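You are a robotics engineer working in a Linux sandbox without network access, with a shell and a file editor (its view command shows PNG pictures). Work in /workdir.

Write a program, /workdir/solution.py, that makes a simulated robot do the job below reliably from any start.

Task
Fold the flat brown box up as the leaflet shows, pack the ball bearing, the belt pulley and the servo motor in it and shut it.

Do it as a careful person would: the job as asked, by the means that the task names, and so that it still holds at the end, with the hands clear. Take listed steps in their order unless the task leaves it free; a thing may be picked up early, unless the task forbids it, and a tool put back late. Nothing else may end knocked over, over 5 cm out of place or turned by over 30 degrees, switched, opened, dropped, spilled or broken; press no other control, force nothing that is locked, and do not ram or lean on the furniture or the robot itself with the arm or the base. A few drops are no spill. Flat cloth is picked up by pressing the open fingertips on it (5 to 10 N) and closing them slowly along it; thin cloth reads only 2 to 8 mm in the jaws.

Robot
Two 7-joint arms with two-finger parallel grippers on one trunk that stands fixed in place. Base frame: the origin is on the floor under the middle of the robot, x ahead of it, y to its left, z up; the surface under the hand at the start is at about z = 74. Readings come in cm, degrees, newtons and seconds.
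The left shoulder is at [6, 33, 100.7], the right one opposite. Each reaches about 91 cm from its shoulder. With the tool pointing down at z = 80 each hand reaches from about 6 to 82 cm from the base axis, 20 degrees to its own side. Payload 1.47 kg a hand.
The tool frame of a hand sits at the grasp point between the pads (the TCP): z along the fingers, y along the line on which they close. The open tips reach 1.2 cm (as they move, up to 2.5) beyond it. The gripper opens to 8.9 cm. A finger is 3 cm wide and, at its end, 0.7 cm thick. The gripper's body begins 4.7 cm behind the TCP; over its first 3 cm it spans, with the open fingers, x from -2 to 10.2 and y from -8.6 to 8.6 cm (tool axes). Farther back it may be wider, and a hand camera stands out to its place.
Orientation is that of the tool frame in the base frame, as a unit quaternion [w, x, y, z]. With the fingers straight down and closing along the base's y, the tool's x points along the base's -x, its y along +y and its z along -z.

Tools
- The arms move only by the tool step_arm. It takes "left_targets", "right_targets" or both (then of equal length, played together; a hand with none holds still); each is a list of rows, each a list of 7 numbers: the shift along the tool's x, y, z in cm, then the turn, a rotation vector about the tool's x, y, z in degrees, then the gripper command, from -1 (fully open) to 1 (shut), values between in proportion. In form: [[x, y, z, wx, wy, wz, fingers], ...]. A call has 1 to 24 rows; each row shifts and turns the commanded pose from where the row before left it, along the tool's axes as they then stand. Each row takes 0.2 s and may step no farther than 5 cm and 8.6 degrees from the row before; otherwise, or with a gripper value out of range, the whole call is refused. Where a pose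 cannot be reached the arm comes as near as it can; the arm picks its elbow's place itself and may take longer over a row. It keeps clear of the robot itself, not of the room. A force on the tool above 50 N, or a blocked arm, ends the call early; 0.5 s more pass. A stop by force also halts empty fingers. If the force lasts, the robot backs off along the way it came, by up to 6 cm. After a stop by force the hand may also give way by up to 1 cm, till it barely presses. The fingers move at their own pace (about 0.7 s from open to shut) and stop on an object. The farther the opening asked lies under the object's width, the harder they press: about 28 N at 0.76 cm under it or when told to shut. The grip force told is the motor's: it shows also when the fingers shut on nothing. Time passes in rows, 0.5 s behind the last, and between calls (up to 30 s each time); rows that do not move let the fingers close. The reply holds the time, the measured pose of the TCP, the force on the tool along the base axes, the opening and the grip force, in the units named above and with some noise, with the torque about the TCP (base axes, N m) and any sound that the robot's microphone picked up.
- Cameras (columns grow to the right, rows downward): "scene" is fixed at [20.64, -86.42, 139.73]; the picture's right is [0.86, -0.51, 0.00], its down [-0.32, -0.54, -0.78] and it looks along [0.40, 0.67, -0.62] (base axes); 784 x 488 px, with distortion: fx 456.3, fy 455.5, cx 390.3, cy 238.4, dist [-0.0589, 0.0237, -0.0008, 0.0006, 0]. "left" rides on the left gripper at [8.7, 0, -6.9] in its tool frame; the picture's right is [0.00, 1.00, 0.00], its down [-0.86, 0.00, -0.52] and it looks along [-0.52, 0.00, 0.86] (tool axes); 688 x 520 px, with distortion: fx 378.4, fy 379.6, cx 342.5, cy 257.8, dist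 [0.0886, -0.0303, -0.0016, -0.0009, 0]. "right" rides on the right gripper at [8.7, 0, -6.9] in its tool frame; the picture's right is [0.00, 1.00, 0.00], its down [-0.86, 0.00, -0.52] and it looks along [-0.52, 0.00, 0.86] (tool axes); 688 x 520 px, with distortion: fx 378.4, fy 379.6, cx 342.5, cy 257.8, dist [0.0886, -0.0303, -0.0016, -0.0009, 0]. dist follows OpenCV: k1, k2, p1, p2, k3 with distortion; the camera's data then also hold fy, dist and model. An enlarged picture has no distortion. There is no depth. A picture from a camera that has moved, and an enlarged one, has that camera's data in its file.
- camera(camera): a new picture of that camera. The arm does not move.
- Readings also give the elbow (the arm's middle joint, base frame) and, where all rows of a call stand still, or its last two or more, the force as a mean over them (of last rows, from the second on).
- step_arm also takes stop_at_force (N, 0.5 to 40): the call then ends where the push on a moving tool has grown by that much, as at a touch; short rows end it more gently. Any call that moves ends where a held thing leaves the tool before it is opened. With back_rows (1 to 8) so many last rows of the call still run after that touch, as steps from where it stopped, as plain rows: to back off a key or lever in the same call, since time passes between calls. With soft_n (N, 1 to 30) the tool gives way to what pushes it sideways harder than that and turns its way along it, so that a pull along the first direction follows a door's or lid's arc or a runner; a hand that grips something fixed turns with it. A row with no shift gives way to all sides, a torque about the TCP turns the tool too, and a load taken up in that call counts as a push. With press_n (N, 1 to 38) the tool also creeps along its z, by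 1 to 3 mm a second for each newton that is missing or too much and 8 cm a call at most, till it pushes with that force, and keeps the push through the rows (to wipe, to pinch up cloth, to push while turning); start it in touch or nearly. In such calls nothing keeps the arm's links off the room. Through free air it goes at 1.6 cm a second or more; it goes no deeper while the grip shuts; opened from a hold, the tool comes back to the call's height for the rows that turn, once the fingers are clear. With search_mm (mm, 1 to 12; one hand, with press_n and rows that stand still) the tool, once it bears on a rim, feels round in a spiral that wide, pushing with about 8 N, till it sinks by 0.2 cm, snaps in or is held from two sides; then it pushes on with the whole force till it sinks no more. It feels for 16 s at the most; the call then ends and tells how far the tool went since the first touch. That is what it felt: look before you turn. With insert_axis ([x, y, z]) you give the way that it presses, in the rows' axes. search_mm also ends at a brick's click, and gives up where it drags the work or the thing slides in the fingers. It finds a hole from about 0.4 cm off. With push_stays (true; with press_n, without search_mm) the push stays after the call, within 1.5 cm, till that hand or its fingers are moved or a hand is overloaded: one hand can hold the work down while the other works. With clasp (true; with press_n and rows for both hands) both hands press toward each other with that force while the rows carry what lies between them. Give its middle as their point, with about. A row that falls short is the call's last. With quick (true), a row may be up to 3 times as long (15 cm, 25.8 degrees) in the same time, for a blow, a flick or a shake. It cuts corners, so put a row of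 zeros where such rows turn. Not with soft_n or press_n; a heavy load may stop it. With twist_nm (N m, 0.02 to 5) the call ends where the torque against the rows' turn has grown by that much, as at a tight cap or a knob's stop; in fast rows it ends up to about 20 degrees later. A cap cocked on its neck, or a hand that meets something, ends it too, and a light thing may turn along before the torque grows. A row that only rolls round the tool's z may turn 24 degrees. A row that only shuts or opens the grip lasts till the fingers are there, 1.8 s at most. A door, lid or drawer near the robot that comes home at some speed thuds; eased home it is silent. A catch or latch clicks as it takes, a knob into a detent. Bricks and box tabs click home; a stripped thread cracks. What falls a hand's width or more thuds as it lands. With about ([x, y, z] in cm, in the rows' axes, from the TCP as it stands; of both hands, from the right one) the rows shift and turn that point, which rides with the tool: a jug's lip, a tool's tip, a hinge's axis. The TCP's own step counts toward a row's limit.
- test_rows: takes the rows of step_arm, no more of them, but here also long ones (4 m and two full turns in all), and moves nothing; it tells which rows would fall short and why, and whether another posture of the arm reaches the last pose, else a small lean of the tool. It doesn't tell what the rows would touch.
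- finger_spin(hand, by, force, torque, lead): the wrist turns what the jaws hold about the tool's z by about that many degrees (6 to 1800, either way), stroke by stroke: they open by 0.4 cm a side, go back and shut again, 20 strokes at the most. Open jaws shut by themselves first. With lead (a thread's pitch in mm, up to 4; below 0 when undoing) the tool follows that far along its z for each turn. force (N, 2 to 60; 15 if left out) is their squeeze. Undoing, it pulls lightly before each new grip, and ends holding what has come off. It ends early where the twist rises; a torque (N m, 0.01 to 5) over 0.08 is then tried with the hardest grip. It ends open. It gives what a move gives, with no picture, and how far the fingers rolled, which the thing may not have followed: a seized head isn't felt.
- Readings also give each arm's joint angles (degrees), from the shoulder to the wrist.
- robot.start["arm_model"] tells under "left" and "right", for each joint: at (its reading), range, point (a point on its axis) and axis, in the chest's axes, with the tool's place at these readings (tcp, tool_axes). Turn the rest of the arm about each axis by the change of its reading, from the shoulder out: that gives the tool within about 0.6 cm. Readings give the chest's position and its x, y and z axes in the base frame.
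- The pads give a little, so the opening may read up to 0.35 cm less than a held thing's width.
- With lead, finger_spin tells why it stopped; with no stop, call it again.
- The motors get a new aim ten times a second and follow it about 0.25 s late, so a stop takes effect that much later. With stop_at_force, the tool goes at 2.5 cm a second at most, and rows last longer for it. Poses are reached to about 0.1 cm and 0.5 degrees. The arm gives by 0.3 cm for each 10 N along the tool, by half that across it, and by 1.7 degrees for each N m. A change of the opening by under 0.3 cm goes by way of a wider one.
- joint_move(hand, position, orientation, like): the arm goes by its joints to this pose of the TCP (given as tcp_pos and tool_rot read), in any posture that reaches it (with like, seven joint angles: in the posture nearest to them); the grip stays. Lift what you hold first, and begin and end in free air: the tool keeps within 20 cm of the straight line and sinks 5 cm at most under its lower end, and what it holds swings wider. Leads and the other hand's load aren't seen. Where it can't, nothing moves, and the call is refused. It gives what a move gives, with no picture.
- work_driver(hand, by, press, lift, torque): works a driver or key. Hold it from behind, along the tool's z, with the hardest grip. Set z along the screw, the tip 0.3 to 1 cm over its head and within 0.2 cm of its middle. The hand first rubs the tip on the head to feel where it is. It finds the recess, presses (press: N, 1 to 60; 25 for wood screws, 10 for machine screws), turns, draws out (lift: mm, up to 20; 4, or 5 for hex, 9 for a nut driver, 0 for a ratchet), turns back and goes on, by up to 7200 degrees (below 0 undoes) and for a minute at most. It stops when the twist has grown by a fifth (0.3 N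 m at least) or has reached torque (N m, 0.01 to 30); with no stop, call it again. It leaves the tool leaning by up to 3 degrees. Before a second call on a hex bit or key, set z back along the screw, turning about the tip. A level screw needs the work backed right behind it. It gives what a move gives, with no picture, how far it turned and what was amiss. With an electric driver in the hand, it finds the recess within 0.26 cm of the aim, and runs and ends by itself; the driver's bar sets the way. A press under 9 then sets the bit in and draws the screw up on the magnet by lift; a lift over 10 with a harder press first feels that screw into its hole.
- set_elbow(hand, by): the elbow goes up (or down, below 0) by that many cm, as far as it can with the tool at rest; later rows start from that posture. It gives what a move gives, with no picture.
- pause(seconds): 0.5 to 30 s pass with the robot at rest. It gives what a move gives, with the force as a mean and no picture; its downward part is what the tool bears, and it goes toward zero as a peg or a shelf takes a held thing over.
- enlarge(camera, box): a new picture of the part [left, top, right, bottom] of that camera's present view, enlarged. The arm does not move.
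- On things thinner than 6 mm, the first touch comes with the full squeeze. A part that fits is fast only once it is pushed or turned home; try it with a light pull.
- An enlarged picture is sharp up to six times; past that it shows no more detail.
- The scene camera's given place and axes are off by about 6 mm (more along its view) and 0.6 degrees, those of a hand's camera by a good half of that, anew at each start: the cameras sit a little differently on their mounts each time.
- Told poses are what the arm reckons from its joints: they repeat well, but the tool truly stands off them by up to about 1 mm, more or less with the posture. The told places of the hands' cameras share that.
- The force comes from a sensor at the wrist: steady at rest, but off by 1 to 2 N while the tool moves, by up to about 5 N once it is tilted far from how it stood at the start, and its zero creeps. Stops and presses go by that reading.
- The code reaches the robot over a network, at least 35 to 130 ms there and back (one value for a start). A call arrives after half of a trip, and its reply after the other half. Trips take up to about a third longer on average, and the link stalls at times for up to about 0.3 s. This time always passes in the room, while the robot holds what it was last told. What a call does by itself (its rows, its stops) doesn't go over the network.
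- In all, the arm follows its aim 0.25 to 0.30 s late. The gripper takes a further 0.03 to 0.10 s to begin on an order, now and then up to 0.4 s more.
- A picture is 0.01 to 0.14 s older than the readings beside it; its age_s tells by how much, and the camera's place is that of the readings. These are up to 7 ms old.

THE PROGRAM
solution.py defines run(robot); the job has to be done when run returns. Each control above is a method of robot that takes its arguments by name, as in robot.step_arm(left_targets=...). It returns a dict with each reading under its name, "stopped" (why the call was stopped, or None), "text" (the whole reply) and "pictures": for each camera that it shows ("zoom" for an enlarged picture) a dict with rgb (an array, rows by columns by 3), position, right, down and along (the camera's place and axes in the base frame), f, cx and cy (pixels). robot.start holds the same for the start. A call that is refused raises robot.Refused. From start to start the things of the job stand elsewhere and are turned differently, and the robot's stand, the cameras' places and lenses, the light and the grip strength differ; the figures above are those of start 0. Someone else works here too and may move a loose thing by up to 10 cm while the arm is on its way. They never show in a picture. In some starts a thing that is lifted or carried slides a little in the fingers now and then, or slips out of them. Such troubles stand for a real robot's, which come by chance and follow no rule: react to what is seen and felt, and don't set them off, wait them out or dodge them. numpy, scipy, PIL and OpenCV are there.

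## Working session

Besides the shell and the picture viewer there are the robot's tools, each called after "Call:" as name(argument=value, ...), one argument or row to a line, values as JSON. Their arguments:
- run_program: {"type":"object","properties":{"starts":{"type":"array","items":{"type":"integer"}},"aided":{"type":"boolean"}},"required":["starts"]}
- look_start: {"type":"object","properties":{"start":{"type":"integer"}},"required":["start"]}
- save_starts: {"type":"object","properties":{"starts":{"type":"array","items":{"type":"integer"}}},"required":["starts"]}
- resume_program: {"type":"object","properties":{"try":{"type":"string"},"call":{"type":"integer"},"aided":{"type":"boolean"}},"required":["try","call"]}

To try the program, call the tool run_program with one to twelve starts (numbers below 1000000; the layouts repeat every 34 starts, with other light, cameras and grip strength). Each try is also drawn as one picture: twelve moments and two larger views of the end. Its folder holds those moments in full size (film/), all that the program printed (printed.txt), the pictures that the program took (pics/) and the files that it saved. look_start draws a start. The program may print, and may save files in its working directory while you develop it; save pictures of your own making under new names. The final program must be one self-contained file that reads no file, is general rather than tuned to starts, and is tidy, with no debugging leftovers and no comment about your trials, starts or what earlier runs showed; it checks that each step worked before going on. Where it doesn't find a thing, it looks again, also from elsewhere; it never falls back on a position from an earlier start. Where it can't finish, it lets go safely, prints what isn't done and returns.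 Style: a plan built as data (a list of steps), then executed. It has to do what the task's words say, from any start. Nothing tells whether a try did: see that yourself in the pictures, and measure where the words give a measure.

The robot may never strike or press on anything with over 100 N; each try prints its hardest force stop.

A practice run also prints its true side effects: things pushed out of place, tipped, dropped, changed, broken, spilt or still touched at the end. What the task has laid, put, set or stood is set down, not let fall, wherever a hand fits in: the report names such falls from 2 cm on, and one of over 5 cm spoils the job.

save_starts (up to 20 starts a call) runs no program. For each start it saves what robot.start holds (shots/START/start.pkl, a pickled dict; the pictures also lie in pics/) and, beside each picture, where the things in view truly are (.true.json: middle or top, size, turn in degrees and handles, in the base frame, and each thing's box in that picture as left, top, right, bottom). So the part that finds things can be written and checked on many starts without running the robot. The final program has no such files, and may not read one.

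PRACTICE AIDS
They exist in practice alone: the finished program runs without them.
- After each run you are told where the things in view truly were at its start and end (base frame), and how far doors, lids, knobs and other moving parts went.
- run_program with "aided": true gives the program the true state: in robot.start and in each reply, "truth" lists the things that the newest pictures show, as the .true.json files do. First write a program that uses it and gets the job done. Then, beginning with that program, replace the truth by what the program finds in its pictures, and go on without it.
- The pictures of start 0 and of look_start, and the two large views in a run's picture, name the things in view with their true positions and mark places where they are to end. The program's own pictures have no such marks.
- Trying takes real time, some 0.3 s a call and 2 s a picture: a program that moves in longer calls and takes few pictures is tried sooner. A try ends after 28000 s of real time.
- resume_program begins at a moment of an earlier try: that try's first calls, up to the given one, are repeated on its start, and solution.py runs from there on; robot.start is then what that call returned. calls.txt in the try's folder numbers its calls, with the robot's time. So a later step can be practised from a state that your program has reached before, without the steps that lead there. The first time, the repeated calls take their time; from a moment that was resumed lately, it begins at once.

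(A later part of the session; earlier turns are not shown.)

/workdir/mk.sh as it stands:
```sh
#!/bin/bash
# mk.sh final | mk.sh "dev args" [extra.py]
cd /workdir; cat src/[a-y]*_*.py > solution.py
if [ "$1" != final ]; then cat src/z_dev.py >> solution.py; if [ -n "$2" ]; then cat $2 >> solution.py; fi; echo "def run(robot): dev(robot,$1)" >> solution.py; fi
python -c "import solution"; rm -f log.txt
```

```bash
cd /workdir && ./sm 091 2>&1 | head -120
```

```text
--- 091_start163
[0] place [47.5 -17.0 74.0] box [51.2 -12.6 74.0] 5
[1] see 3 1.00 d[ 0.09 -0.02] 0.74 [-0.16 0.20 0.55 0.05 -0.01 0.04]
[8] see 2 1.00 d[ 0.11 0.02] 0.83 FW=51/45 WT=10/19
[9] see 2 1.00 d[ 0.04 -0.02] -0.03 WT=30/81
[10] see 2 1.00 d[ 0.06 0.05] 0.51 WT=30/81
[11] see 2 1.00 d[ 0.12 0.06] -0.01 WT=25/79
[12] see 2 1.00 d[ 0.11 0.09] 0.03 WT=24/79
[13] see 2 1.00 d[ 0.10 0.09] -0.00 WT=23/79
[14] see 2 1.00 d[ 0.11 0.05] 0.00 WT=23/79
[15] see 3 0.99 d[ 0.26 -0.10] 0.21 WT=23/79
[15] The box is folded, packed and shut.
[15] END Sf=89 Sn=89 Eff=90 Efn=90 Ebf=90 Ebn=90 FW=90 WT=79 IW=100 BW=90 LID=91 Wf=92 Wn=92 FL=90 {'ball bearing': '[-5.7 1.2 1.2]', 'belt pulley': '[-0.1 -1.2 1.2]', 'servo motor': '[5.4 1.1 1.2]'}
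worst pose error 0.26
--- 091_start197
[0] place [47.0 -17.0 74.0] box [50.8 -12.2 74.0] 4
[1] see 3 0.99 d[-0.12 0.03] 0.40 [0.24 -0.08 -0.51 0.05 -0.06 -0.05]
[15] see 3 1.00 d[-0.10 -0.10] -0.35 LID=87/91
[15] The box is folded, packed and shut.
[15] END Sf=89 Sn=89 Eff=90 Efn=90 Ebf=90 Ebn=90 FW=90 WT=80 IW=100 BW=90 LID=91 Wf=93 Wn=91 FL=89 {'ball bearing': '[-5.5 1.3 1.2]', 'belt pulley': '[0.1 -1.2 1.2]', 'servo motor': '[5.8 1.3 1.2]'}
worst pose error 0.17
--- 091_start265
[0] place [47.0 -17.0 74.0] box [51.0 -12.5 74.0] 5
[1] see 3 1.00 d[-0.06 0.01] 0.72 LID=3/0 [-0.12 0.06 -0.12 0.06 -0.04 0.01]
[11] Trouble in 'raise the back wall and fold the lid's wings and flap': the edge of the card isn't there
[11] see 2 1.00 d[-0.06 0.07] 0.28
[15] The box is folded, packed and shut.
[15] END Sf=89 Sn=89 Eff=90 Efn=90 Ebf=90 Ebn=90 FW=90 WT=79 IW=100 BW=90 LID=91 Wf=91 Wn=91 FL=89 {'ball bearing': '[-5.4 1.1 1.2]', 'belt pulley': '[0.2 -1.1 1.2]', 'servo motor': '[5.8 1.4 1.2]'}
worst pose error 0.12
--- 091_start334
[0] place [51.0 -17.0 74.0] box [47.5 -15.8 74.0] -10
[1] see 3 1.00 d[-0.03 -0.01] -0.48 [0.04 0.08 0.16 -0.20 -0.03 -0.01]
[2] Trouble in 'move the parts out of the way': the ball bearing isn't between the jaws
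[2] see 2 1.00 d[ 0.01 -0.04] -0.44
[14]   373 mv L[0.59 9.31 7.35] motor[48.7 5.7 74.9]/180 STOP stopped in row 9 (left hand): the held thing left the tool
[14] Trouble in 'pack the servo motor': stopped in row 9 (left hand): the held thing left the tool; the commanded pose is now the measured one
[14] Trouble in 'pack the servo motor': the servo motor isn't between the jaws
[14] see 2 1.00 d[ 0.01 -0.11] -0.04
[14] Trouble in 'pack the servo motor': the left hand met something on its way down
[14] see 2 1.00 d[-0.01 -0.11] -0.05
[14] see 2 1.00 d[-0.02 -0.15] -0.98
[15] see 3 1.00 d[-0.07 -0.36] -1.24 WT=74/80
[15] The box is folded, packed and shut.
[15] END Sf=89 Sn=89 Eff=90 Efn=90 Ebf=90 Ebn=90 FW=90 WT=80 IW=99 BW=90 LID=91 Wf=92 Wn=92 FL=89 {'ball bearing': '[-5.6 1.1 1.2]', 'belt pulley': '[-0.2 -1.4 1.2]', 'servo motor': '[6.1 1.2 1.2]'}
worst pose error 0.36
--- 091_start341
[0] place [51.0 -17.0 74.0] box [55.9 -26.9 74.0] 4
[1] see 3 1.00 d[-0.04 0.02] -0.19 [0.27 0.35 -0.09 0.07 0.05 -0.03]
[15] see 3 0.99 d[-0.02 -0.24] 0.37 WT=74/81 LID=89/91
[15] The box is folded, packed and shut.
[15] END Sf=89 Sn=89 Eff=90 Efn=90 Ebf=90 Ebn=90 FW=90 WT=81 IW=98 BW=90 LID=91 Wf=93 Wn=92 FL=89 {'ball bearing': '[-5.1 1.2 1.2]', 'belt pulley': '[0.4 -1.1 1.2]', 'servo motor': '[6.1 2.5 1.2]'}
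worst pose error 0.24
--- 091_start350
[0] place [51.0 -17.0 74.0] box [47.8 -6.3 74.0] -15
[1] see 3 0.99 d[ 0.09 0.08] -0.47 LID=-3/0 [0.23 0.22 0.26 -0.07 0.04 -0.03]
[13]   322 mv L[2.81 13.48 7.52]F[1.5 -0.6 0.2] pulley[56.8 19.0 74.9]/0 STOP stopped in row 7 (left hand): the held thing left the tool
[13] Trouble in 'pack the belt pulley': stopped in row 7 (left hand): the held thing left the tool; the commanded pose is now the measured one
[13] see 2 0.99 d[ 0.10 -0.06] 0.23
[15] see 3 0.96 d[ 0.10 -0.28] 0.01 WT=74/81 LID=87/91 FL=60/89
[15] The box is folded, packed and shut.
[15] END Sf=89 Sn=89 Eff=90 Efn=90 Ebf=90 Ebn=90 FW=90 WT=81 IW=98 BW=90 LID=91 Wf=92 Wn=92 FL=89 {'ball bearing': '[-5.0 1.1 1.2]', 'belt pulley': '[1.4 -1.3 1.2]', 'servo motor': '[6.1 2.6 1.2]'}
worst pose error 0.28
--- 091_start356
[0] place [51.0 -17.0 74.0] box [57.0 -25.6 74.0] 11
[1] see 3 0.91 d[ 0.66 -0.36] -0.05
[1] see 3 0.99 d[ 0.04 -0.03] -0.10 LID=-2/0 [-0.02 0.45 0.17 -0.33 -0.21 -0.03]
[11] Trouble in 'raise the back wall and fold the lid's wings and flap': the edge of the card isn't there
[11] see 2 1.00 d[ 0.10 -0.03] -0.30
[15] see 3 1.00 d[-0.01 -0.30] -0.56 WT=75/81 LID=86/91
[15] The box is folded, packed and shut.
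[15] END Sf=89 Sn=89 Eff=90 Efn=90 Ebf=90 Ebn=90 FW=90 WT=81 IW=98 BW=90 LID=91 Wf=92 Wn=91 FL=90 {'ball bearing': '[-5.7 1.0 1.2]', 'belt pulley': '[-0.2 -1.4 1.2]', 'servo motor': '[5.4 0.9 1.2]'}
worst pose error 0.3
--- 091_start388
[0] place [54.5 -17.0 74.0] box [61.5 -17.9 74.0] -4
[1] see 3 0.99 d[ 0.07 -0.01] 0.40 [0.12 -0.12 -0.26 0.04 0.15 0.01]
[8] see 2 1.00 d[ 0.08 -0.09] 0.35 WT=12/18
[13] Trouble in 'pack the belt pulley': the belt pulley isn't between the jaws
[13] see 2 1.00 d[ 0.06 -0.06] 0.25
[15] see 3 1.00 d[ 0.12 -0.10] 0.10 WT=28/81 LID=87/91
[15] The box is folded, packed and shut.
[15] END Sf=89 Sn=89 Eff=90 Efn=90 Ebf=90 Ebn=90 FW=90 WT=81 IW=98 BW=90 LID=91 Wf=92 Wn=92 FL=90 {'ball bearing': '[-5.3 1.1 1.2]', 'belt pulley': '[-0.3 -1.4 1.2]', 'servo motor': '[5.9 1.4 1.2]'}
worst pose error 0.14
```

```bash
cd /workdir && ./mk.sh final && wc solution.py && awk 'length>120' solution.py | wc -l && grep -n -i -E "truth|open\(|pickle|start [0-9]|trial|debug|imwrite|\.save" solution.py
```

```text
 1384  8543 66878 solution.py
0
```

Call:
run_program(
  starts=[1000,1003,1006,1009,1013,1015,1018,1021,1024,1027,1030,1033],
  aided=false,
)

```text
start 1000: the program ran to its end; ended at 885 s after 403 calls; force stops 0; side effects: none; picture: runs/092_start1000/film.png
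truly, at the start (base frame, cm): flat brown box middle [61.7, -18.1, 74.1], turned 176.0 degrees; ball bearing middle [65.8, 26.4, 74.9], turned 0.0 degrees; flat brown box inside top [61.7, -18.2, 74.3], turned 176.0 degrees; belt pulley middle [61.1, 13.3, 74.9], turned -143.0 degrees; servo motor middle [70.9, 10.0, 74.9], turned -163.0 degrees; flat brown box right side middle [48.9, -17.3, 74.1], turned to -0.0 degrees (shut 90.0, open 0.0); flat brown box right back ear middle [48.2, -28.5, 74.1], turned to 0.0 degrees (shut 90.0, open 0.0); flat brown box right front ear middle [49.6, -6.0, 74.1], turned to -0.0 degrees (shut 90.0, open 0.0); flat brown box back wall middle [61.0, -29.4, 74.1], turned to -0.0 degrees (shut 90.0, open 0.0); flat brown box right lid wing middle [48.6, -39.7, 74.1], turned to 0.0 degrees (shut 90.0, open 0.0); flat brown box front wall middle [62.4, -6.8, 74.1], turned to -0.0 degrees (shut 90.0, open 0.0); flat brown box lid middle [60.3, -40.1, 74.1], turned to 0.0 degrees (shut 90.0, open 0.0); flat brown box wall top middle [62.6, -3.8, 74.1], turned to -0.0 degrees (shut 90.0, open 0.0); flat brown box inner wall middle [62.8, -0.8, 74.1], turned to -0.0 degrees (shut 90.0, open 0.0); flat brown box left side middle [74.5, -18.9, 74.1], turned to 0.0 degrees (shut 90.0, open 0.0); flat brown box left back ear middle [73.8, -30.1, 74.1], turned to 0.0 degrees (shut 90.0, open 0.0)
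truly, at the end (base frame, cm): flat brown box middle [54.9, -6.0, 74.1], turned 179.0 degrees; servo motor middle [60.8, -4.5, 75.2], turned 179.0 degrees; flat brown box wall top middle [55.0, 2.4, 79.5], turned to 80.9 degrees (shut 90.0, open 0.0); flat brown box front wall middle [55.0, 2.7, 76.8], turned to 89.5 degrees (shut 90.0, open 0.0); flat brown box inner wall middle [55.0, 2.0, 77.0], turned to 98.2 degrees (shut 90.0, open 0.0); flat brown box lid flap middle [55.0, 1.7, 77.0], turned to 89.5 degrees (shut 90.0, open 0.0); flat brown box back wall middle [54.8, -14.6, 76.8], turned to 90.1 degrees (shut 90.0, open 0.0); flat brown box left front ear middle [62.2, 2.3, 76.8], turned to 89.6 degrees (shut 90.0, open 0.0); flat brown box lid middle [54.9, -6.4, 79.3], turned to 90.7 degrees (shut 90.0, open 0.0); flat brown box right lid wing middle [45.2, -6.0, 77.3], turned to 90.5 degrees (shut 90.0, open 0.0); flat brown box right side middle [44.7, -5.9, 76.8], turned to 89.3 degrees (shut 90.0, open 0.0); flat brown box left lid wing middle [64.6, -6.2, 77.3], turned to 91.0 degrees (shut 90.0, open 0.0); flat brown box left side middle [65.1, -6.1, 76.8], turned to 89.3 degrees (shut 90.0, open 0.0)
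truly, parts that move: flat brown box right side turns from 90 (shut) to 0 (open) degrees: -0 at the start, -0 to 145.5 on the way, 89.3 at the end; flat brown box right back ear turns from 90 (shut) to 0 (open) degrees: 0 at the start, -23.1 to 151.2 on the way, 89.7 at the end; flat brown box right front ear turns from 90 (shut) to 0 (open) degrees: -0 at the start, -23.1 to 151.6 on the way, 89.6 at the end; flat brown box back wall turns from 90 (shut) to 0 (open) degrees: -0 at the start, -1.7 to 90.5 on the way, 90.1 at the end; flat brown box right lid wing turns from 90 (shut) to 0 (open) degrees: 0 at the start, -0.9 to 172 on the way, 90.5 at the end; flat brown box front wall turns from 90 (shut) to 0 (open) degrees: -0 at the start, -0 to 93.4 on the way, 89.5 at the end; flat brown box lid turns from 90 (shut) to 0 (open) degrees: 0 at the start, -0.5 to 90.7 on the way, 90.7 at the end; flat brown box wall top turns from 90 (shut) to 0 (open) degrees: -0 at the start, -0 to 98.2 on the way, 80.9 at the end
The box is folded, packed and shut.

start 1003: the program ran to its end; ended at 891 s after 406 calls; force stops 0; side effects: none; picture: runs/092_start1003/film.png
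truly, at the start (base frame, cm): flat brown box middle [56.3, -11.8, 74.1], turned -174.0 degrees; ball bearing middle [56.7, 18.3, 74.9], turned -42.0 degrees; flat brown box inside top [56.3, -11.9, 74.3], turned -174.0 degrees; belt pulley middle [76.6, -3.2, 74.9], turned 84.0 degrees; servo motor middle [72.4, 9.5, 74.9], turned 149.0 degrees; flat brown box inner wall middle [54.6, 5.4, 74.1], turned to -0.0 degrees (shut 90.0, open 0.0); flat brown box wall top middle [54.9, 2.5, 74.1], turned to -0.0 degrees (shut 90.0, open 0.0); flat brown box right front ear middle [42.4, -1.9, 74.1], turned to -0.0 degrees (shut 90.0, open 0.0); flat brown box front wall middle [55.2, -0.5, 74.1], turned to -0.0 degrees (shut 90.0, open 0.0); flat brown box right side middle [43.6, -13.1, 74.1], turned to 0.0 degrees (shut 90.0, open 0.0); flat brown box right back ear middle [44.7, -24.3, 74.1], turned to 0.0 degrees (shut 90.0, open 0.0); flat brown box back wall middle [57.5, -23.0, 74.1], turned to -0.0 degrees (shut 90.0, open 0.0); flat brown box left front ear middle [67.9, 0.7, 74.1], turned to -0.0 degrees (shut 90.0, open 0.0); flat brown box right lid wing middle [46.9, -35.3, 74.1], turned to 0.0 degrees (shut 90.0, open 0.0); flat brown box lid middle [58.5, -33.8, 74.1], turned to 0.0 degrees (shut 90.0, open 0.0); flat brown box left side middle [69.1, -10.5, 74.1], turned to 0.0 degrees (shut 90.0, open 0.0)
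truly, at the end (base frame, cm): servo motor middle [56.8, -5.0, 75.2], turned 180.0 degrees; flat brown box wall top middle [51.2, 2.4, 79.5], turned to 80.2 degrees (shut 90.0, open 0.0); flat brown box front wall middle [51.2, 2.7, 76.8], turned to 89.5 degrees (shut 90.0, open 0.0); flat brown box inner wall middle [51.2, 2.0, 77.0], turned to 98.9 degrees (shut 90.0, open 0.0); flat brown box lid flap middle [51.2, 1.6, 76.9], turned to 89.2 degrees (shut 90.0, open 0.0); flat brown box back wall middle [51.2, -14.6, 76.8], turned to 90.1 degrees (shut 90.0, open 0.0); flat brown box lid middle [51.2, -6.5, 79.3], turned to 91.0 degrees (shut 90.0, open 0.0); flat brown box right lid wing middle [41.6, -6.1, 77.2], turned to 91.4 degrees (shut 90.0, open 0.0); flat brown box right side middle [41.0, -6.0, 76.8], turned to 89.3 degrees (shut 90.0, open 0.0); flat brown box left lid wing middle [60.8, -6.2, 77.2], turned to 92.1 degrees (shut 90.0, open 0.0); flat brown box left side middle [61.4, -6.0, 76.8], turned to 89.3 degrees (shut 90.0, open 0.0); blue plug middle [67.6, 52.6, 74.7], turned -93.0 degrees
truly, parts that move: flat brown box inner wall turns from 90 (shut) to 0 (open) degrees: -0 at the start, -0 to 108.3 on the way, 98.9 at the end; flat brown box wall top turns from 90 (shut) to 0 (open) degrees: -0 at the start, -0 to 98.7 on the way, 80.2 at the end; flat brown box right front ear turns from 90 (shut) to 0 (open) degrees: -0 at the start, -23.7 to 151.9 on the way, 89.6 at the end; flat brown box front wall turns from 90 (shut) to 0 (open) degrees: -0 at the start, -0.1 to 93.6 on the way, 89.5 at the end; flat brown box right side turns from 90 (shut) to 0 (open) degrees: 0 at the start, 0 to 145.7 on the way, 89.3 at the end; flat brown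 box right back ear turns from 90 (shut) to 0 (open) degrees: 0 at the start, -23.7 to 151.9 on the way, 89.7 at the end; flat brown box back wall turns from 90 (shut) to 0 (open) degrees: -0 at the start, -1.7 to 90.5 on the way, 90.1 at the end; flat brown box left front ear turns from 90 (shut) to 0 (open) degrees: -0 at the start, -9.7 to 152.5 on the way, 89.6 at the end
The box is folded, packed and shut.

start 1006: the program ran to its end; ended at 849 s after 376 calls; force stops 0; side effects: none; picture: runs/092_start1006/film.png
truly, at the start (base frame, cm): flat brown box middle [52.1, -4.8, 74.1], turned -169.0 degrees; ball bearing middle [45.6, 31.4, 74.9], turned -138.0 degrees; flat brown box inside top [52.1, -5.0, 74.3], turned -169.0 degrees; belt pulley middle [61.4, 25.9, 74.9], turned -3.0 degrees; servo motor middle [42.8, 21.8, 74.9], turned -125.0 degrees; flat brown box right side middle [39.5, -7.3, 74.1], turned to 0.0 degrees (shut 90.0, open 0.0); flat brown box right back ear middle [41.7, -18.3, 74.1], turned to 0.0 degrees (shut 90.0, open 0.0); flat brown box back wall middle [54.2, -16.0, 74.1], turned to -0.0 degrees (shut 90.0, open 0.0); flat brown box right front ear middle [37.4, 3.8, 74.1], turned to -0.0 degrees (shut 90.0, open 0.0); flat brown box front wall middle [49.9, 6.3, 74.1], turned to -0.0 degrees (shut 90.0, open 0.0); flat brown box wall top middle [49.3, 9.2, 74.1], turned to -0.0 degrees (shut 90.0, open 0.0); flat brown box left side middle [64.7, -2.4, 74.1], turned to 0.0 degrees (shut 90.0, open 0.0); flat brown box right lid wing middle [44.8, -29.1, 74.1], turned to 0.0 degrees (shut 90.0, open 0.0); flat brown box lid middle [56.3, -26.6, 74.1], turned to 0.0 degrees (shut 90.0, open 0.0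); flat brown box inner wall middle [48.8, 12.1, 74.1], turned to -0.0 degrees (shut 90.0, open 0.0); flat brown box left back ear middle [66.8, -13.4, 74.1], turned to 0.0 degrees (shut 90.0, open 0.0)
truly, at the end (base frame, cm): flat brown box middle [50.1, -6.0, 74.1], turned -180.0 degrees; servo motor middle [55.7, -5.0, 75.2], turned -90.0 degrees; flat brown box wall top middle [50.1, 2.3, 79.5], turned to 81.1 degrees (shut 90.0, open 0.0); flat brown box front wall middle [50.1, 2.6, 76.8], turned to 89.5 degrees (shut 90.0, open 0.0); flat brown box inner wall middle [50.1, 1.9, 76.9], turned to 98.0 degrees (shut 90.0, open 0.0); flat brown box lid flap middle [50.1, 1.6, 76.9], turned to 89.1 degrees (shut 90.0, open 0.0); flat brown box back wall middle [50.2, -14.7, 76.8], turned to 90.1 degrees (shut 90.0, open 0.0); flat brown box lid middle [50.1, -6.5, 79.3], turned to 91.1 degrees (shut 90.0, open 0.0); flat brown box right lid wing middle [40.5, -6.3, 77.2], turned to 91.5 degrees (shut 90.0, open 0.0); flat brown box right side middle [39.9, -6.1, 76.8], turned to 89.3 degrees (shut 90.0, open 0.0); flat brown box left lid wing middle [59.7, -6.2, 77.2], turned to 92.7 degrees (shut 90.0, open 0.0); flat brown box left side middle [60.3, -6.0, 76.8], turned to 89.3 degrees (shut 90.0, open 0.0); blue plug middle [57.5, 57.6, 74.7], turned -93.0 degrees
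truly, parts that move: flat brown box right side turns from 90 (shut) to 0 (open) degrees: 0 at the start, 0 to 146.1 on the way, 89.3 at the end; flat brown box right back ear turns from 90 (shut) to 0 (open) degrees: 0 at the start, -25.3 to 152.6 on the way, 89.7 at the end; flat brown box back wall turns from 90 (shut) to 0 (open) degrees: -0 at the start, -1.8 to 90.5 on the way, 90.1 at the end; flat brown box right front ear turns from 90 (shut) to 0 (open) degrees: -0 at the start, -25.3 to 151.7 on the way, 89.6 at the end; flat brown box front wall turns from 90 (shut) to 0 (open) degrees: -0 at the start, -0 to 93.1 on the way, 89.5 at the end; flat brown box wall top turns from 90 (shut) to 0 (open) degrees: -0 at the start, -0 to 98.5 on the way, 81.1 at the end; flat brown box left side turns from 90 (shut) to 0 (open) degrees: 0 at the start, 0 to 140 on the way, 89.3 at the end; flat brown box right lid wing turns from 90 (shut) to 0 (open) degrees: 0 at the start, 0 to 172 on the way, 91.5 at the end
The box is folded, packed and shut.

start 1009: the program ran to its end; ended at 869 s after 393 calls; force stops 0; side effects: none; picture: runs/092_start1009/film.png
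truly, at the start (base frame, cm): flat brown box middle [57.1, -11.9, 74.1], turned 159.0 degrees; ball bearing middle [77.7, 15.3, 74.9], turned 129.0 degrees; flat brown box inside top [57.0, -12.0, 74.3], turned 159.0 degrees; belt pulley middle [56.7, 20.3, 74.9], turned 63.0 degrees; servo motor middle [44.6, 14.4, 74.9], turned -46.0 degrees; flat brown box right back ear middle [41.1, -17.9, 74.1], turned to 0.0 degrees (shut 90.0, open 0.0); flat brown box right lid wing middle [38.1, -28.7, 74.1], turned to 0.0 degrees (shut 90.0, open 0.0); flat brown box back wall middle [53.0, -22.5, 74.1], turned to -0.0 degrees (shut 90.0, open 0.0); flat brown box right side middle [45.1, -7.3, 74.1], turned to 0.0 degrees (shut 90.0, open 0.0); flat brown box lid middle [49.2, -32.6, 74.1], turned to 0.0 degrees (shut 90.0, open 0.0); flat brown box right front ear middle [49.1, 3.2, 74.1], turned to -0.0 degrees (shut 90.0, open 0.0); flat brown box lid flap middle [45.5, -42.2, 74.1], turned to 0.0 degrees (shut 90.0, open 0.0); flat brown box left back ear middle [65.0, -26.9, 74.1], turned to 0.0 degrees (shut 90.0, open 0.0); flat brown box left lid wing middle [60.1, -37.1, 74.1], turned to 0.0 degrees (shut 90.0, open 0.0); flat brown box front wall middle [61.1, -1.3, 74.1], turned to -0.0 degrees (shut 90.0, open 0.0); flat brown box left side middle [69.0, -16.4, 74.1], turned to 0.0 degrees (shut 90.0, open 0.0)
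truly, at the end (base frame, cm): flat brown box middle [51.3, -6.2, 74.1], turned 179.0 degrees; ball bearing middle [45.7, -5.1, 75.2], turned 143.0 degrees; servo motor middle [57.0, -5.1, 75.2], turned -1.0 degrees; flat brown box wall top middle [51.4, 2.1, 79.5], turned to 80.5 degrees (shut 90.0, open 0.0); flat brown box right front ear middle [44.2, 2.2, 76.8], turned to 89.6 degrees (shut 90.0, open 0.0); flat brown box front wall middle [51.4, 2.4, 76.8], turned to 89.5 degrees (shut 90.0, open 0.0); flat brown box inner wall middle [51.4, 1.7, 77.0], turned to 98.6 degrees (shut 90.0, open 0.0); flat brown box lid flap middle [51.4, 1.4, 76.9], turned to 89.0 degrees (shut 90.0, open 0.0); flat brown box back wall middle [51.3, -14.9, 76.8], turned to 90.1 degrees (shut 90.0, open 0.0); flat brown box lid middle [51.3, -6.7, 79.3], turned to 91.2 degrees (shut 90.0, open 0.0); flat brown box right lid wing middle [41.7, -6.3, 77.2], turned to 91.7 degrees (shut 90.0, open 0.0); flat brown box right side middle [41.2, -6.1, 76.8], turned to 89.3 degrees (shut 90.0, open 0.0); flat brown box left lid wing middle [61.0, -6.5, 77.2], turned to 91.6 degrees (shut 90.0, open 0.0); flat brown box left side middle [61.5, -6.4, 76.8], turned to 89.3 degrees (shut 90.0, open 0.0)
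truly, parts that move: flat brown box right back ear turns from 90 (shut) to 0 (open) degrees: 0 at the start, -22.5 to 152.2 on the way, 89.7 at the end; flat brown box right lid wing turns from 90 (shut) to 0 (open) degrees: 0 at the start, 0 to 172 on the way, 91.7 at the end; flat brown box back wall turns from 90 (shut) to 0 (open) degrees: -0 at the start, -1.8 to 90.5 on the way, 90.1 at the end; flat brown box right side turns from 90 (shut) to 0 (open) degrees: 0 at the start, 0 to 145.2 on the way, 89.3 at the end; flat brown box lid turns from 90 (shut) to 0 (open) degrees: 0 at the start, -0.5 to 91.2 on the way, 91.2 at the end; flat brown box right front ear turns from 90 (shut) to 0 (open) degrees: -0 at the start, -22.5 to 151.4 on the way, 89.6 at the end; flat brown box lid flap turns from 90 (shut) to 0 (open) degrees: 0 at the start, 0 to 109.2 on the way, 89 at the end; flat brown box left back ear turns from 90 (shut) to 0 (open) degrees: 0 at the start, -9.6 to 151.8 on the way, 89.7 at the end
The box is folded, packed and shut.

start 1013: the program ran to its end; ended at 856 s after 380 calls; force stops 0; side effects: none; picture: runs/092_start1013/film.png
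truly, at the start (base frame, cm): flat brown box middle [51.0, -12.5, 74.1], turned -176.0 degrees; ball bearing middle [63.2, 18.8, 74.9], turned 99.0 degrees; flat brown box inside top [51.0, -12.6, 74.3], turned -176.0 degrees; belt pulley middle [65.4, 27.9, 74.9], turned -109.0 degrees; servo motor middle [44.2, 19.4, 74.9], turned -26.0 degrees; flat brown box right side middle [38.2, -13.5, 74.1], turned to -0.0 degrees (shut 90.0, open 0.0); flat brown box right back ear middle [39.1, -24.7, 74.1], turned to 0.0 degrees (shut 90.0, open 0.0); flat brown box back wall middle [51.9, -23.8, 74.1], turned to -0.0 degrees (shut 90.0, open 0.0); flat brown box right front ear middle [37.4, -2.2, 74.1], turned to -0.0 degrees (shut 90.0, open 0.0); flat brown box front wall middle [50.1, -1.2, 74.1], turned to -0.0 degrees (shut 90.0, open 0.0); flat brown box right lid wing middle [41.0, -35.8, 74.1], turned to 0.0 degrees (shut 90.0, open 0.0); flat brown box wall top middle [49.9, 1.8, 74.1], turned to -0.0 degrees (shut 90.0, open 0.0); flat brown box lid middle [52.7, -34.5, 74.1], turned to 0.0 degrees (shut 90.0, open 0.0); flat brown box left side middle [63.8, -11.5, 74.1], turned to 0.0 degrees (shut 90.0, open 0.0); flat brown box inner wall middle [49.7, 4.7, 74.1], turned to -0.0 degrees (shut 90.0, open 0.0); flat brown box left back ear middle [64.6, -22.7, 74.1], turned to 0.0 degrees (shut 90.0, open 0.0)
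truly, at the end (base frame, cm): flat brown box middle [47.7, -6.1, 74.1], turned 180.0 degrees; servo motor middle [52.9, -5.2, 75.2], turned -3.0 degrees; flat brown box wall top middle [47.7, 2.3, 79.5], turned to 80.2 degrees (shut 90.0, open 0.0); flat brown box front wall middle [47.8, 2.6, 76.8], turned to 89.5 degrees (shut 90.0, open 0.0); flat brown box inner wall middle [47.7, 1.9, 77.0], turned to 98.9 degrees (shut 90.0, open 0.0); flat brown box lid flap middle [47.7, 1.5, 76.9], turned to 89.1 degrees (shut 90.0, open 0.0); flat brown box back wall middle [47.6, -14.7, 76.8], turned to 90.1 degrees (shut 90.0, open 0.0); flat brown box lid middle [47.7, -6.6, 79.3], turned to 91.1 degrees (shut 90.0, open 0.0); flat brown box right lid wing middle [38.1, -6.2, 77.2], turned to 91.9 degrees (shut 90.0, open 0.0); flat brown box right side middle [37.5, -6.0, 76.8], turned to 89.3 degrees (shut 90.0, open 0.0); flat brown box left lid wing middle [57.3, -6.3, 77.2], turned to 92.7 degrees (shut 90.0, open 0.0); flat brown box left side middle [57.9, -6.2, 76.8], turned to 89.3 degrees (shut 90.0, open 0.0)
truly, parts that move: flat brown box right side turns from 90 (shut) to 0 (open) degrees: -0 at the start, -0 to 146.3 on the way, 89.3 at the end; flat brown box right back ear turns from 90 (shut) to 0 (open) degrees: 0 at the start, -25.7 to 152.1 on the way, 89.7 at the end; flat brown box back wall turns from 90 (shut) to 0 (open) degrees: -0 at the start, -1.8 to 90.5 on the way, 90.1 at the end; flat brown box right front ear turns from 90 (shut) to 0 (open) degrees: -0 at the start, -25.7 to 151.8 on the way, 89.6 at the end; flat brown box front wall turns from 90 (shut) to 0 (open) degrees: -0 at the start, -0.1 to 91.5 on the way, 89.5 at the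 end; flat brown box right lid wing turns from 90 (shut) to 0 (open) degrees: 0 at the start, -1.9 to 172 on the way, 91.9 at the end; flat brown box wall top turns from 90 (shut) to 0 (open) degrees: -0 at the start, -0 to 97.5 on the way, 80.2 at the end; flat brown box lid turns from 90 (shut) to 0 (open) degrees: 0 at the start, -0.5 to 91.1 on the way, 91.1 at the end
The box is folded, packed and shut.

start 1015: the program ran to its end; ended at 834 s after 376 calls; force stops 0; side effects: none; picture: runs/092_start1015/film.png
truly, at the start (base frame, cm): flat brown box middle [55.5, -12.7, 74.1], turned 158.0 degrees; ball bearing middle [63.2, 16.9, 74.9], turned 20.0 degrees; flat brown box inside top [55.4, -12.8, 74.3], turned 158.0 degrees; belt pulley middle [53.2, 16.3, 74.9], turned 87.0 degrees; servo motor middle [41.7, 16.4, 74.9], turned 170.0 degrees; flat brown box right back ear middle [39.4, -18.4, 74.1], turned to 0.0 degrees (shut 90.0, open 0.0); flat brown box right front ear middle [47.8, 2.5, 74.1], turned to -0.0 degrees (shut 90.0, open 0.0); flat brown box right side middle [43.6, -7.9, 74.1], turned to 0.0 degrees (shut 90.0, open 0.0); flat brown box back wall middle [51.3, -23.2, 74.1], turned to -0.0 degrees (shut 90.0, open 0.0); flat brown box right lid wing middle [36.2, -29.1, 74.1], turned to 0.0 degrees (shut 90.0, open 0.0); flat brown box lid middle [47.2, -33.2, 74.1], turned to 0.0 degrees (shut 90.0, open 0.0); flat brown box inner wall middle [62.0, 3.3, 74.1], turned to -0.0 degrees (shut 90.0, open 0.0); flat brown box wall top middle [60.9, 0.6, 74.1], turned to -0.0 degrees (shut 90.0, open 0.0); flat brown box front wall middle [59.7, -2.2, 74.1], turned to -0.0 degrees (shut 90.0, open 0.0);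 flat brown box left back ear middle [63.2, -27.9, 74.1], turned to 0.0 degrees (shut 90.0, open 0.0); flat brown box left side middle [67.4, -17.5, 74.1], turned to 0.0 degrees (shut 90.0, open 0.0)
truly, at the end (base frame, cm): flat brown box middle [51.3, -6.1, 74.1], turned 179.0 degrees; ball bearing middle [45.9, -5.0, 75.2], turned 35.0 degrees; servo motor middle [56.9, -4.9, 75.2], turned -180.0 degrees; flat brown box wall top middle [51.4, 2.2, 79.5], turned to 80.3 degrees (shut 90.0, open 0.0); flat brown box right front ear middle [44.2, 2.3, 76.8], turned to 89.6 degrees (shut 90.0, open 0.0); flat brown box front wall middle [51.4, 2.5, 76.8], turned to 89.5 degrees (shut 90.0, open 0.0); flat brown box inner wall middle [51.4, 1.8, 77.0], turned to 98.8 degrees (shut 90.0, open 0.0); flat brown box lid flap middle [51.4, 1.5, 77.1], turned to 89.7 degrees (shut 90.0, open 0.0); flat brown box back wall middle [51.3, -14.8, 76.8], turned to 90.1 degrees (shut 90.0, open 0.0); flat brown box lid middle [51.3, -6.6, 79.4], turned to 90.6 degrees (shut 90.0, open 0.0); flat brown box right lid wing middle [41.7, -6.2, 77.3], turned to 91.5 degrees (shut 90.0, open 0.0); flat brown box right side middle [41.2, -6.0, 76.8], turned to 89.3 degrees (shut 90.0, open 0.0); flat brown box left lid wing middle [61.0, -6.4, 77.3], turned to 92.1 degrees (shut 90.0, open 0.0); flat brown box left side middle [61.5, -6.2, 76.8], turned to 89.3 degrees (shut 90.0, open 0.0)
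truly, parts that move: flat brown box right back ear turns from 90 (shut) to 0 (open) degrees: 0 at the start, -22.1 to 152.3 on the way, 89.6 at the end; flat brown box right front ear turns from 90 (shut) to 0 (open) degrees: -0 at the start, -22.1 to 151.4 on the way, 89.6 at the end; flat brown box right side turns from 90 (shut) to 0 (open) degrees: 0 at the start, 0 to 145 on the way, 89.3 at the end; flat brown box back wall turns from 90 (shut) to 0 (open) degrees: -0 at the start, -1.7 to 90.5 on the way, 90.1 at the end; flat brown box right lid wing turns from 90 (shut) to 0 (open) degrees: 0 at the start, 0 to 172 on the way, 91.5 at the end; flat brown box lid turns from 90 (shut) to 0 (open) degrees: 0 at the start, -0.5 to 90.6 on the way, 90.6 at the end; flat brown box inner wall turns from 90 (shut) to 0 (open) degrees: -0 at the start, -0 to 109.2 on the way, 98.8 at the end; flat brown box wall top turns from 90 (shut) to 0 (open) degrees: -0 at the start, -0 to 98.1 on the way, 80.3 at the end
The box is folded, packed and shut.

start 1018: the program ran to its end; ended at 894 s after 412 calls; force stops 0; side effects: none; picture: runs/092_start1018/film.png
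truly, at the start (base frame, cm): flat brown box middle [58.4, -24.6, 74.1], turned -158.0 degrees; ball bearing middle [74.6, 0.8, 74.9], turned -84.0 degrees; flat brown box inside top [58.5, -24.7, 74.3], turned -158.0 degrees; belt pulley middle [56.1, 8.8, 74.9], turned 112.0 degrees; servo motor middle [42.9, 8.2, 74.9], turned 46.0 degrees; flat brown box right front ear middle [42.3, -19.0, 74.1], turned to -0.0 degrees (shut 90.0, open 0.0); flat brown box right side middle [46.6, -29.4, 74.1], turned to 0.0 degrees (shut 90.0, open 0.0); flat brown box front wall middle [54.2, -14.1, 74.1], turned to -0.0 degrees (shut 90.0, open 0.0); flat brown box wall top middle [53.0, -11.3, 74.1], turned to -0.0 degrees (shut 90.0, open 0.0); flat brown box inner wall middle [51.9, -8.6, 74.1], turned to -0.0 degrees (shut 90.0, open 0.0); flat brown box right back ear middle [50.8, -39.8, 74.1], turned to 0.0 degrees (shut 90.0, open 0.0); flat brown box back wall middle [62.7, -35.1, 74.1], turned to -0.0 degrees (shut 90.0, open 0.0); flat brown box left front ear middle [66.0, -9.3, 74.1], turned to -0.0 degrees (shut 90.0, open 0.0)
truly, at the end (base frame, cm): flat brown box middle [51.3, -6.3, 74.1], turned 179.0 degrees; ball bearing middle [45.7, -5.0, 75.2], turned -68.0 degrees; belt pulley middle [51.3, -7.4, 75.2], turned 126.0 degrees; servo motor middle [56.9, -5.0, 75.2], turned 90.0 degrees; flat brown box wall top middle [51.4, 2.1, 79.5], turned to 81.0 degrees (shut 90.0, open 0.0); flat brown box front wall middle [51.4, 2.4, 76.8], turned to 89.5 degrees (shut 90.0, open 0.0); flat brown box inner wall middle [51.4, 1.7, 77.0], turned to 98.2 degrees (shut 90.0, open 0.0); flat brown box lid flap middle [51.4, 1.3, 77.0], turned to 89.4 degrees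 (shut 90.0, open 0.0); flat brown box back wall middle [51.2, -15.0, 76.8], turned to 90.1 degrees (shut 90.0, open 0.0); flat brown box lid middle [51.3, -6.8, 79.3], turned to 90.9 degrees (shut 90.0, open 0.0); flat brown box right lid wing middle [41.7, -6.4, 77.2], turned to 91.2 degrees (shut 90.0, open 0.0); flat brown box right side middle [41.2, -6.2, 76.8], turned to 89.3 degrees (shut 90.0, open 0.0); flat brown box left lid wing middle [61.0, -6.6, 77.2], turned to 92.1 degrees (shut 90.0, open 0.0); flat brown box left side middle [61.5, -6.4, 76.8], turned to 89.3 degrees (shut 90.0, open 0.0)
truly, parts that move: flat brown box right front ear turns from 90 (shut) to 0 (open) degrees: -0 at the start, -24.9 to 151.4 on the way, 89.6 at the end; flat brown box right side turns from 90 (shut) to 0 (open) degrees: 0 at the start, 0 to 146.2 on the way, 89.3 at the end; flat brown box front wall turns from 90 (shut) to 0 (open) degrees: -0 at the start, -0.1 to 93.8 on the way, 89.5 at the end; flat brown box wall top turns from 90 (shut) to 0 (open) degrees: -0 at the start, -0 to 98.3 on the way, 81 at the end; flat brown box inner wall turns from 90 (shut) to 0 (open) degrees: -0 at the start, -0 to 107.1 on the way, 98.2 at the end; flat brown box right back ear turns from 90 (shut) to 0 (open) degrees: 0 at the start, -24.9 to 152.2 on the way, 89.7 at the end; flat brown box back wall turns from 90 (shut) to 0 (open) degrees: -0 at the start, -1.8 to 90.5 on the way, 90.1 at the end; flat brown box left front ear turns from 90 (shut) to 0 (open) degrees: -0 at the start, -8.1 to 151.8 on the way, 89.6 at the end
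The box is folded, packed and shut.

start 1021: the program ran to its end; ended at 902 s after 405 calls; force stops 0; side effects: none; picture: runs/092_start1021/film.png
truly, at the start (base frame, cm): flat brown box middle [55.8, -27.1, 74.1], turned -176.0 degrees; ball bearing middle [46.9, 18.7, 74.9], turned -112.0 degrees; flat brown box inside top [55.8, -27.3, 74.3], turned -176.0 degrees; belt pulley middle [60.0, 9.9, 74.9], turned 75.0 degrees; servo motor middle [77.6, 13.3, 74.9], turned -85.0 degrees; flat brown box back wall middle [56.5, -38.4, 74.1], turned to -0.0 degrees (shut 90.0, open 0.0); flat brown box right back ear middle [43.7, -39.2, 74.1], turned to 0.0 degrees (shut 90.0, open 0.0); flat brown box lid middle [57.2, -49.2, 74.1], turned to 0.0 degrees (shut 90.0, open 0.0); flat brown box right side middle [43.0, -27.9, 74.1], turned to 0.0 degrees (shut 90.0, open 0.0); flat brown box left back ear middle [69.3, -37.5, 74.1], turned to 0.0 degrees (shut 90.0, open 0.0); flat brown box right lid wing middle [45.5, -50.3, 74.1], turned to 0.0 degrees (shut 90.0, open 0.0); flat brown box left side middle [68.6, -26.3, 74.1], turned to 0.0 degrees (shut 90.0, open 0.0); flat brown box left lid wing middle [68.9, -48.8, 74.1], turned to 0.0 degrees (shut 90.0, open 0.0); flat brown box front wall middle [55.1, -15.8, 74.1], turned to -0.0 degrees (shut 90.0, open 0.0); flat brown box lid flap middle [57.8, -59.5, 74.1], turned to 0.0 degrees (shut 90.0, open 0.0); flat brown box right front ear middle [42.3, -16.7, 74.1], turned to -0.0 degrees (shut 90.0, open 0.0)
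truly, at the end (base frame, cm): flat brown box middle [51.3, -6.2, 74.1], turned 179.0 degrees; servo motor middle [57.4, -5.1, 75.2], turned -90.0 degrees; flat brown box wall top middle [51.5, 2.2, 79.5], turned to 80.0 degrees (shut 90.0, open 0.0); flat brown box front wall middle [51.5, 2.5, 76.8], turned to 89.5 degrees (shut 90.0, open 0.0); flat brown box inner wall middle [51.5, 1.8, 77.0], turned to 99.1 degrees (shut 90.0, open 0.0); flat brown box lid flap middle [51.5, 1.4, 76.9], turned to 89.3 degrees (shut 90.0, open 0.0); flat brown box left front ear middle [58.7, 2.0, 76.8], turned to 89.6 degrees (shut 90.0, open 0.0); flat brown box back wall middle [51.2, -14.8, 76.8], turned to 90.1 degrees (shut 90.0, open 0.0); flat brown box lid middle [51.3, -6.7, 79.3], turned to 90.9 degrees (shut 90.0, open 0.0); flat brown box right lid wing middle [41.7, -6.2, 77.2], turned to 91.9 degrees (shut 90.0, open 0.0); flat brown box right side middle [41.2, -6.0, 76.8], turned to 89.3 degrees (shut 90.0, open 0.0); flat brown box left lid wing middle [61.0, -6.5, 77.2], turned to 91.9 degrees (shut 90.0, open 0.0); flat brown box left side middle [61.5, -6.3, 76.8], turned to 89.3 degrees (shut 90.0, open 0.0)
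truly, parts that move: flat brown box back wall turns from 90 (shut) to 0 (open) degrees: -0 at the start, -1.7 to 90.5 on the way, 90.1 at the end; flat brown box right back ear turns from 90 (shut) to 0 (open) degrees: 0 at the start, -20.8 to 151.7 on the way, 89.7 at the end; flat brown box lid turns from 90 (shut) to 0 (open) degrees: 0 at the start, -0.5 to 90.9 on the way, 90.9 at the end; flat brown box right side turns from 90 (shut) to 0 (open) degrees: 0 at the start, 0 to 144.5 on the way, 89.3 at the end; flat brown box left back ear turns from 90 (shut) to 0 (open) degrees: 0 at the start, -9 to 151.7 on the way, 89.7 at the end; flat brown box right lid wing turns from 90 (shut) to 0 (open) degrees: 0 at the start, 0 to 172 on the way, 91.9 at the end; flat brown box left side turns from 90 (shut) to 0 (open) degrees: 0 at the start, 0 to 139.4 on the way, 89.3 at the end; flat brown box left lid wing turns from 90 (shut) to 0 (open) degrees: 0 at the start, 0 to 172 on the way, 91.9 at the end
The box is folded, packed and shut.

start 1024: the program ran to its end; ended at 836 s after 378 calls; force stops 0; side effects: none; picture: runs/092_start1024/film.png
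truly, at the start (base frame, cm): flat brown box middle [57.1, -11.5, 74.1], turned 176.0 degrees; ball bearing middle [64.2, 15.6, 74.9], turned -74.0 degrees; flat brown box inside top [57.1, -11.7, 74.3], turned 176.0 degrees; belt pulley middle [65.1, 25.3, 74.9], turned 76.0 degrees; servo motor middle [56.3, 15.7, 74.9], turned 77.0 degrees; flat brown box right side middle [44.3, -10.5, 74.1], turned to 0.0 degrees (shut 90.0, open 0.0); flat brown box right back ear middle [43.4, -21.8, 74.1], turned to 0.0 degrees (shut 90.0, open 0.0); flat brown box right front ear middle [45.2, 0.7, 74.1], turned to -0.0 degrees (shut 90.0, open 0.0); flat brown box back wall middle [56.2, -22.8, 74.1], turned to -0.0 degrees (shut 90.0, open 0.0); flat brown box front wall middle [57.9, -0.2, 74.1], turned to -0.0 degrees (shut 90.0, open 0.0); flat brown box wall top middle [58.2, 2.8, 74.1], turned to -0.0 degrees (shut 90.0, open 0.0); flat brown box inner wall middle [58.4, 5.7, 74.1], turned to -0.0 degrees (shut 90.0, open 0.0); flat brown box right lid wing middle [43.6, -33.0, 74.1], turned to 0.0 degrees (shut 90.0, open 0.0); flat brown box lid middle [55.4, -33.6, 74.1], turned to 0.0 degrees (shut 90.0, open 0.0); flat brown box left side middle [69.9, -12.5, 74.1], turned to 0.0 degrees (shut 90.0, open 0.0); flat brown box left back ear middle [69.0, -23.7, 74.1], turned to 0.0 degrees (shut 90.0, open 0.0)
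truly, at the end (base frame, cm): flat brown box middle [51.2, -6.0, 74.1], turned 180.0 degrees; servo motor middle [56.5, -4.9, 75.2], turned 89.0 degrees; flat brown box wall top middle [51.3, 2.3, 79.5], turned to 80.3 degrees (shut 90.0, open 0.0); flat brown box front wall middle [51.3, 2.6, 76.8], turned to 89.5 degrees (shut 90.0, open 0.0); flat brown box inner wall middle [51.3, 1.9, 77.0], turned to 98.8 degrees (shut 90.0, open 0.0); flat brown box lid flap middle [51.3, 1.6, 76.9], turned to 89.3 degrees (shut 90.0, open 0.0); flat brown box left front ear middle [58.5, 2.3, 76.8], turned to 89.6 degrees (shut 90.0, open 0.0); flat brown box back wall middle [51.2, -14.7, 76.8], turned to 90.1 degrees (shut 90.0, open 0.0); flat brown box lid middle [51.2, -6.5, 79.3], turned to 91.0 degrees (shut 90.0, open 0.0); flat brown box right lid wing middle [41.6, -6.1, 77.2], turned to 91.5 degrees (shut 90.0, open 0.0); flat brown box right side middle [41.1, -6.0, 76.8], turned to 89.3 degrees (shut 90.0, open 0.0); blue plug middle [62.6, 52.6, 74.7], turned -93.0 degrees; flat brown box left side middle [61.4, -6.1, 76.8], turned to 89.3 degrees (shut 90.0, open 0.0)
truly, parts that move: flat brown box right side turns from 90 (shut) to 0 (open) degrees: 0 at the start, 0 to 145 on the way, 89.3 at the end; flat brown box right back ear turns from 90 (shut) to 0 (open) degrees: 0 at the start, -22 to 151.9 on the way, 89.7 at the end; flat brown box right front ear turns from 90 (shut) to 0 (open) degrees: -0 at the start, -22 to 151.3 on the way, 89.6 at the end; flat brown box back wall turns from 90 (shut) to 0 (open) degrees: -0 at the start, -1.7 to 90.5 on the way, 90.1 at the end; flat brown box front wall turns from 90 (shut) to 0 (open) degrees: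 -0 at the start, -0 to 93.9 on the way, 89.5 at the end; flat brown box wall top turns from 90 (shut) to 0 (open) degrees: -0 at the start, -0 to 98.3 on the way, 80.3 at the end; flat brown box inner wall turns from 90 (shut) to 0 (open) degrees: -0 at the start, -0 to 109.7 on the way, 98.8 at the end; flat brown box right lid wing turns from 90 (shut) to 0 (open) degrees: 0 at the start, 0 to 172 on the way, 91.5 at the end
The box is folded, packed and shut.

start 1027: the program ran to its end; ended at 838 s after 378 calls; force stops 0; side effects: none; picture: runs/092_start1027/film.png
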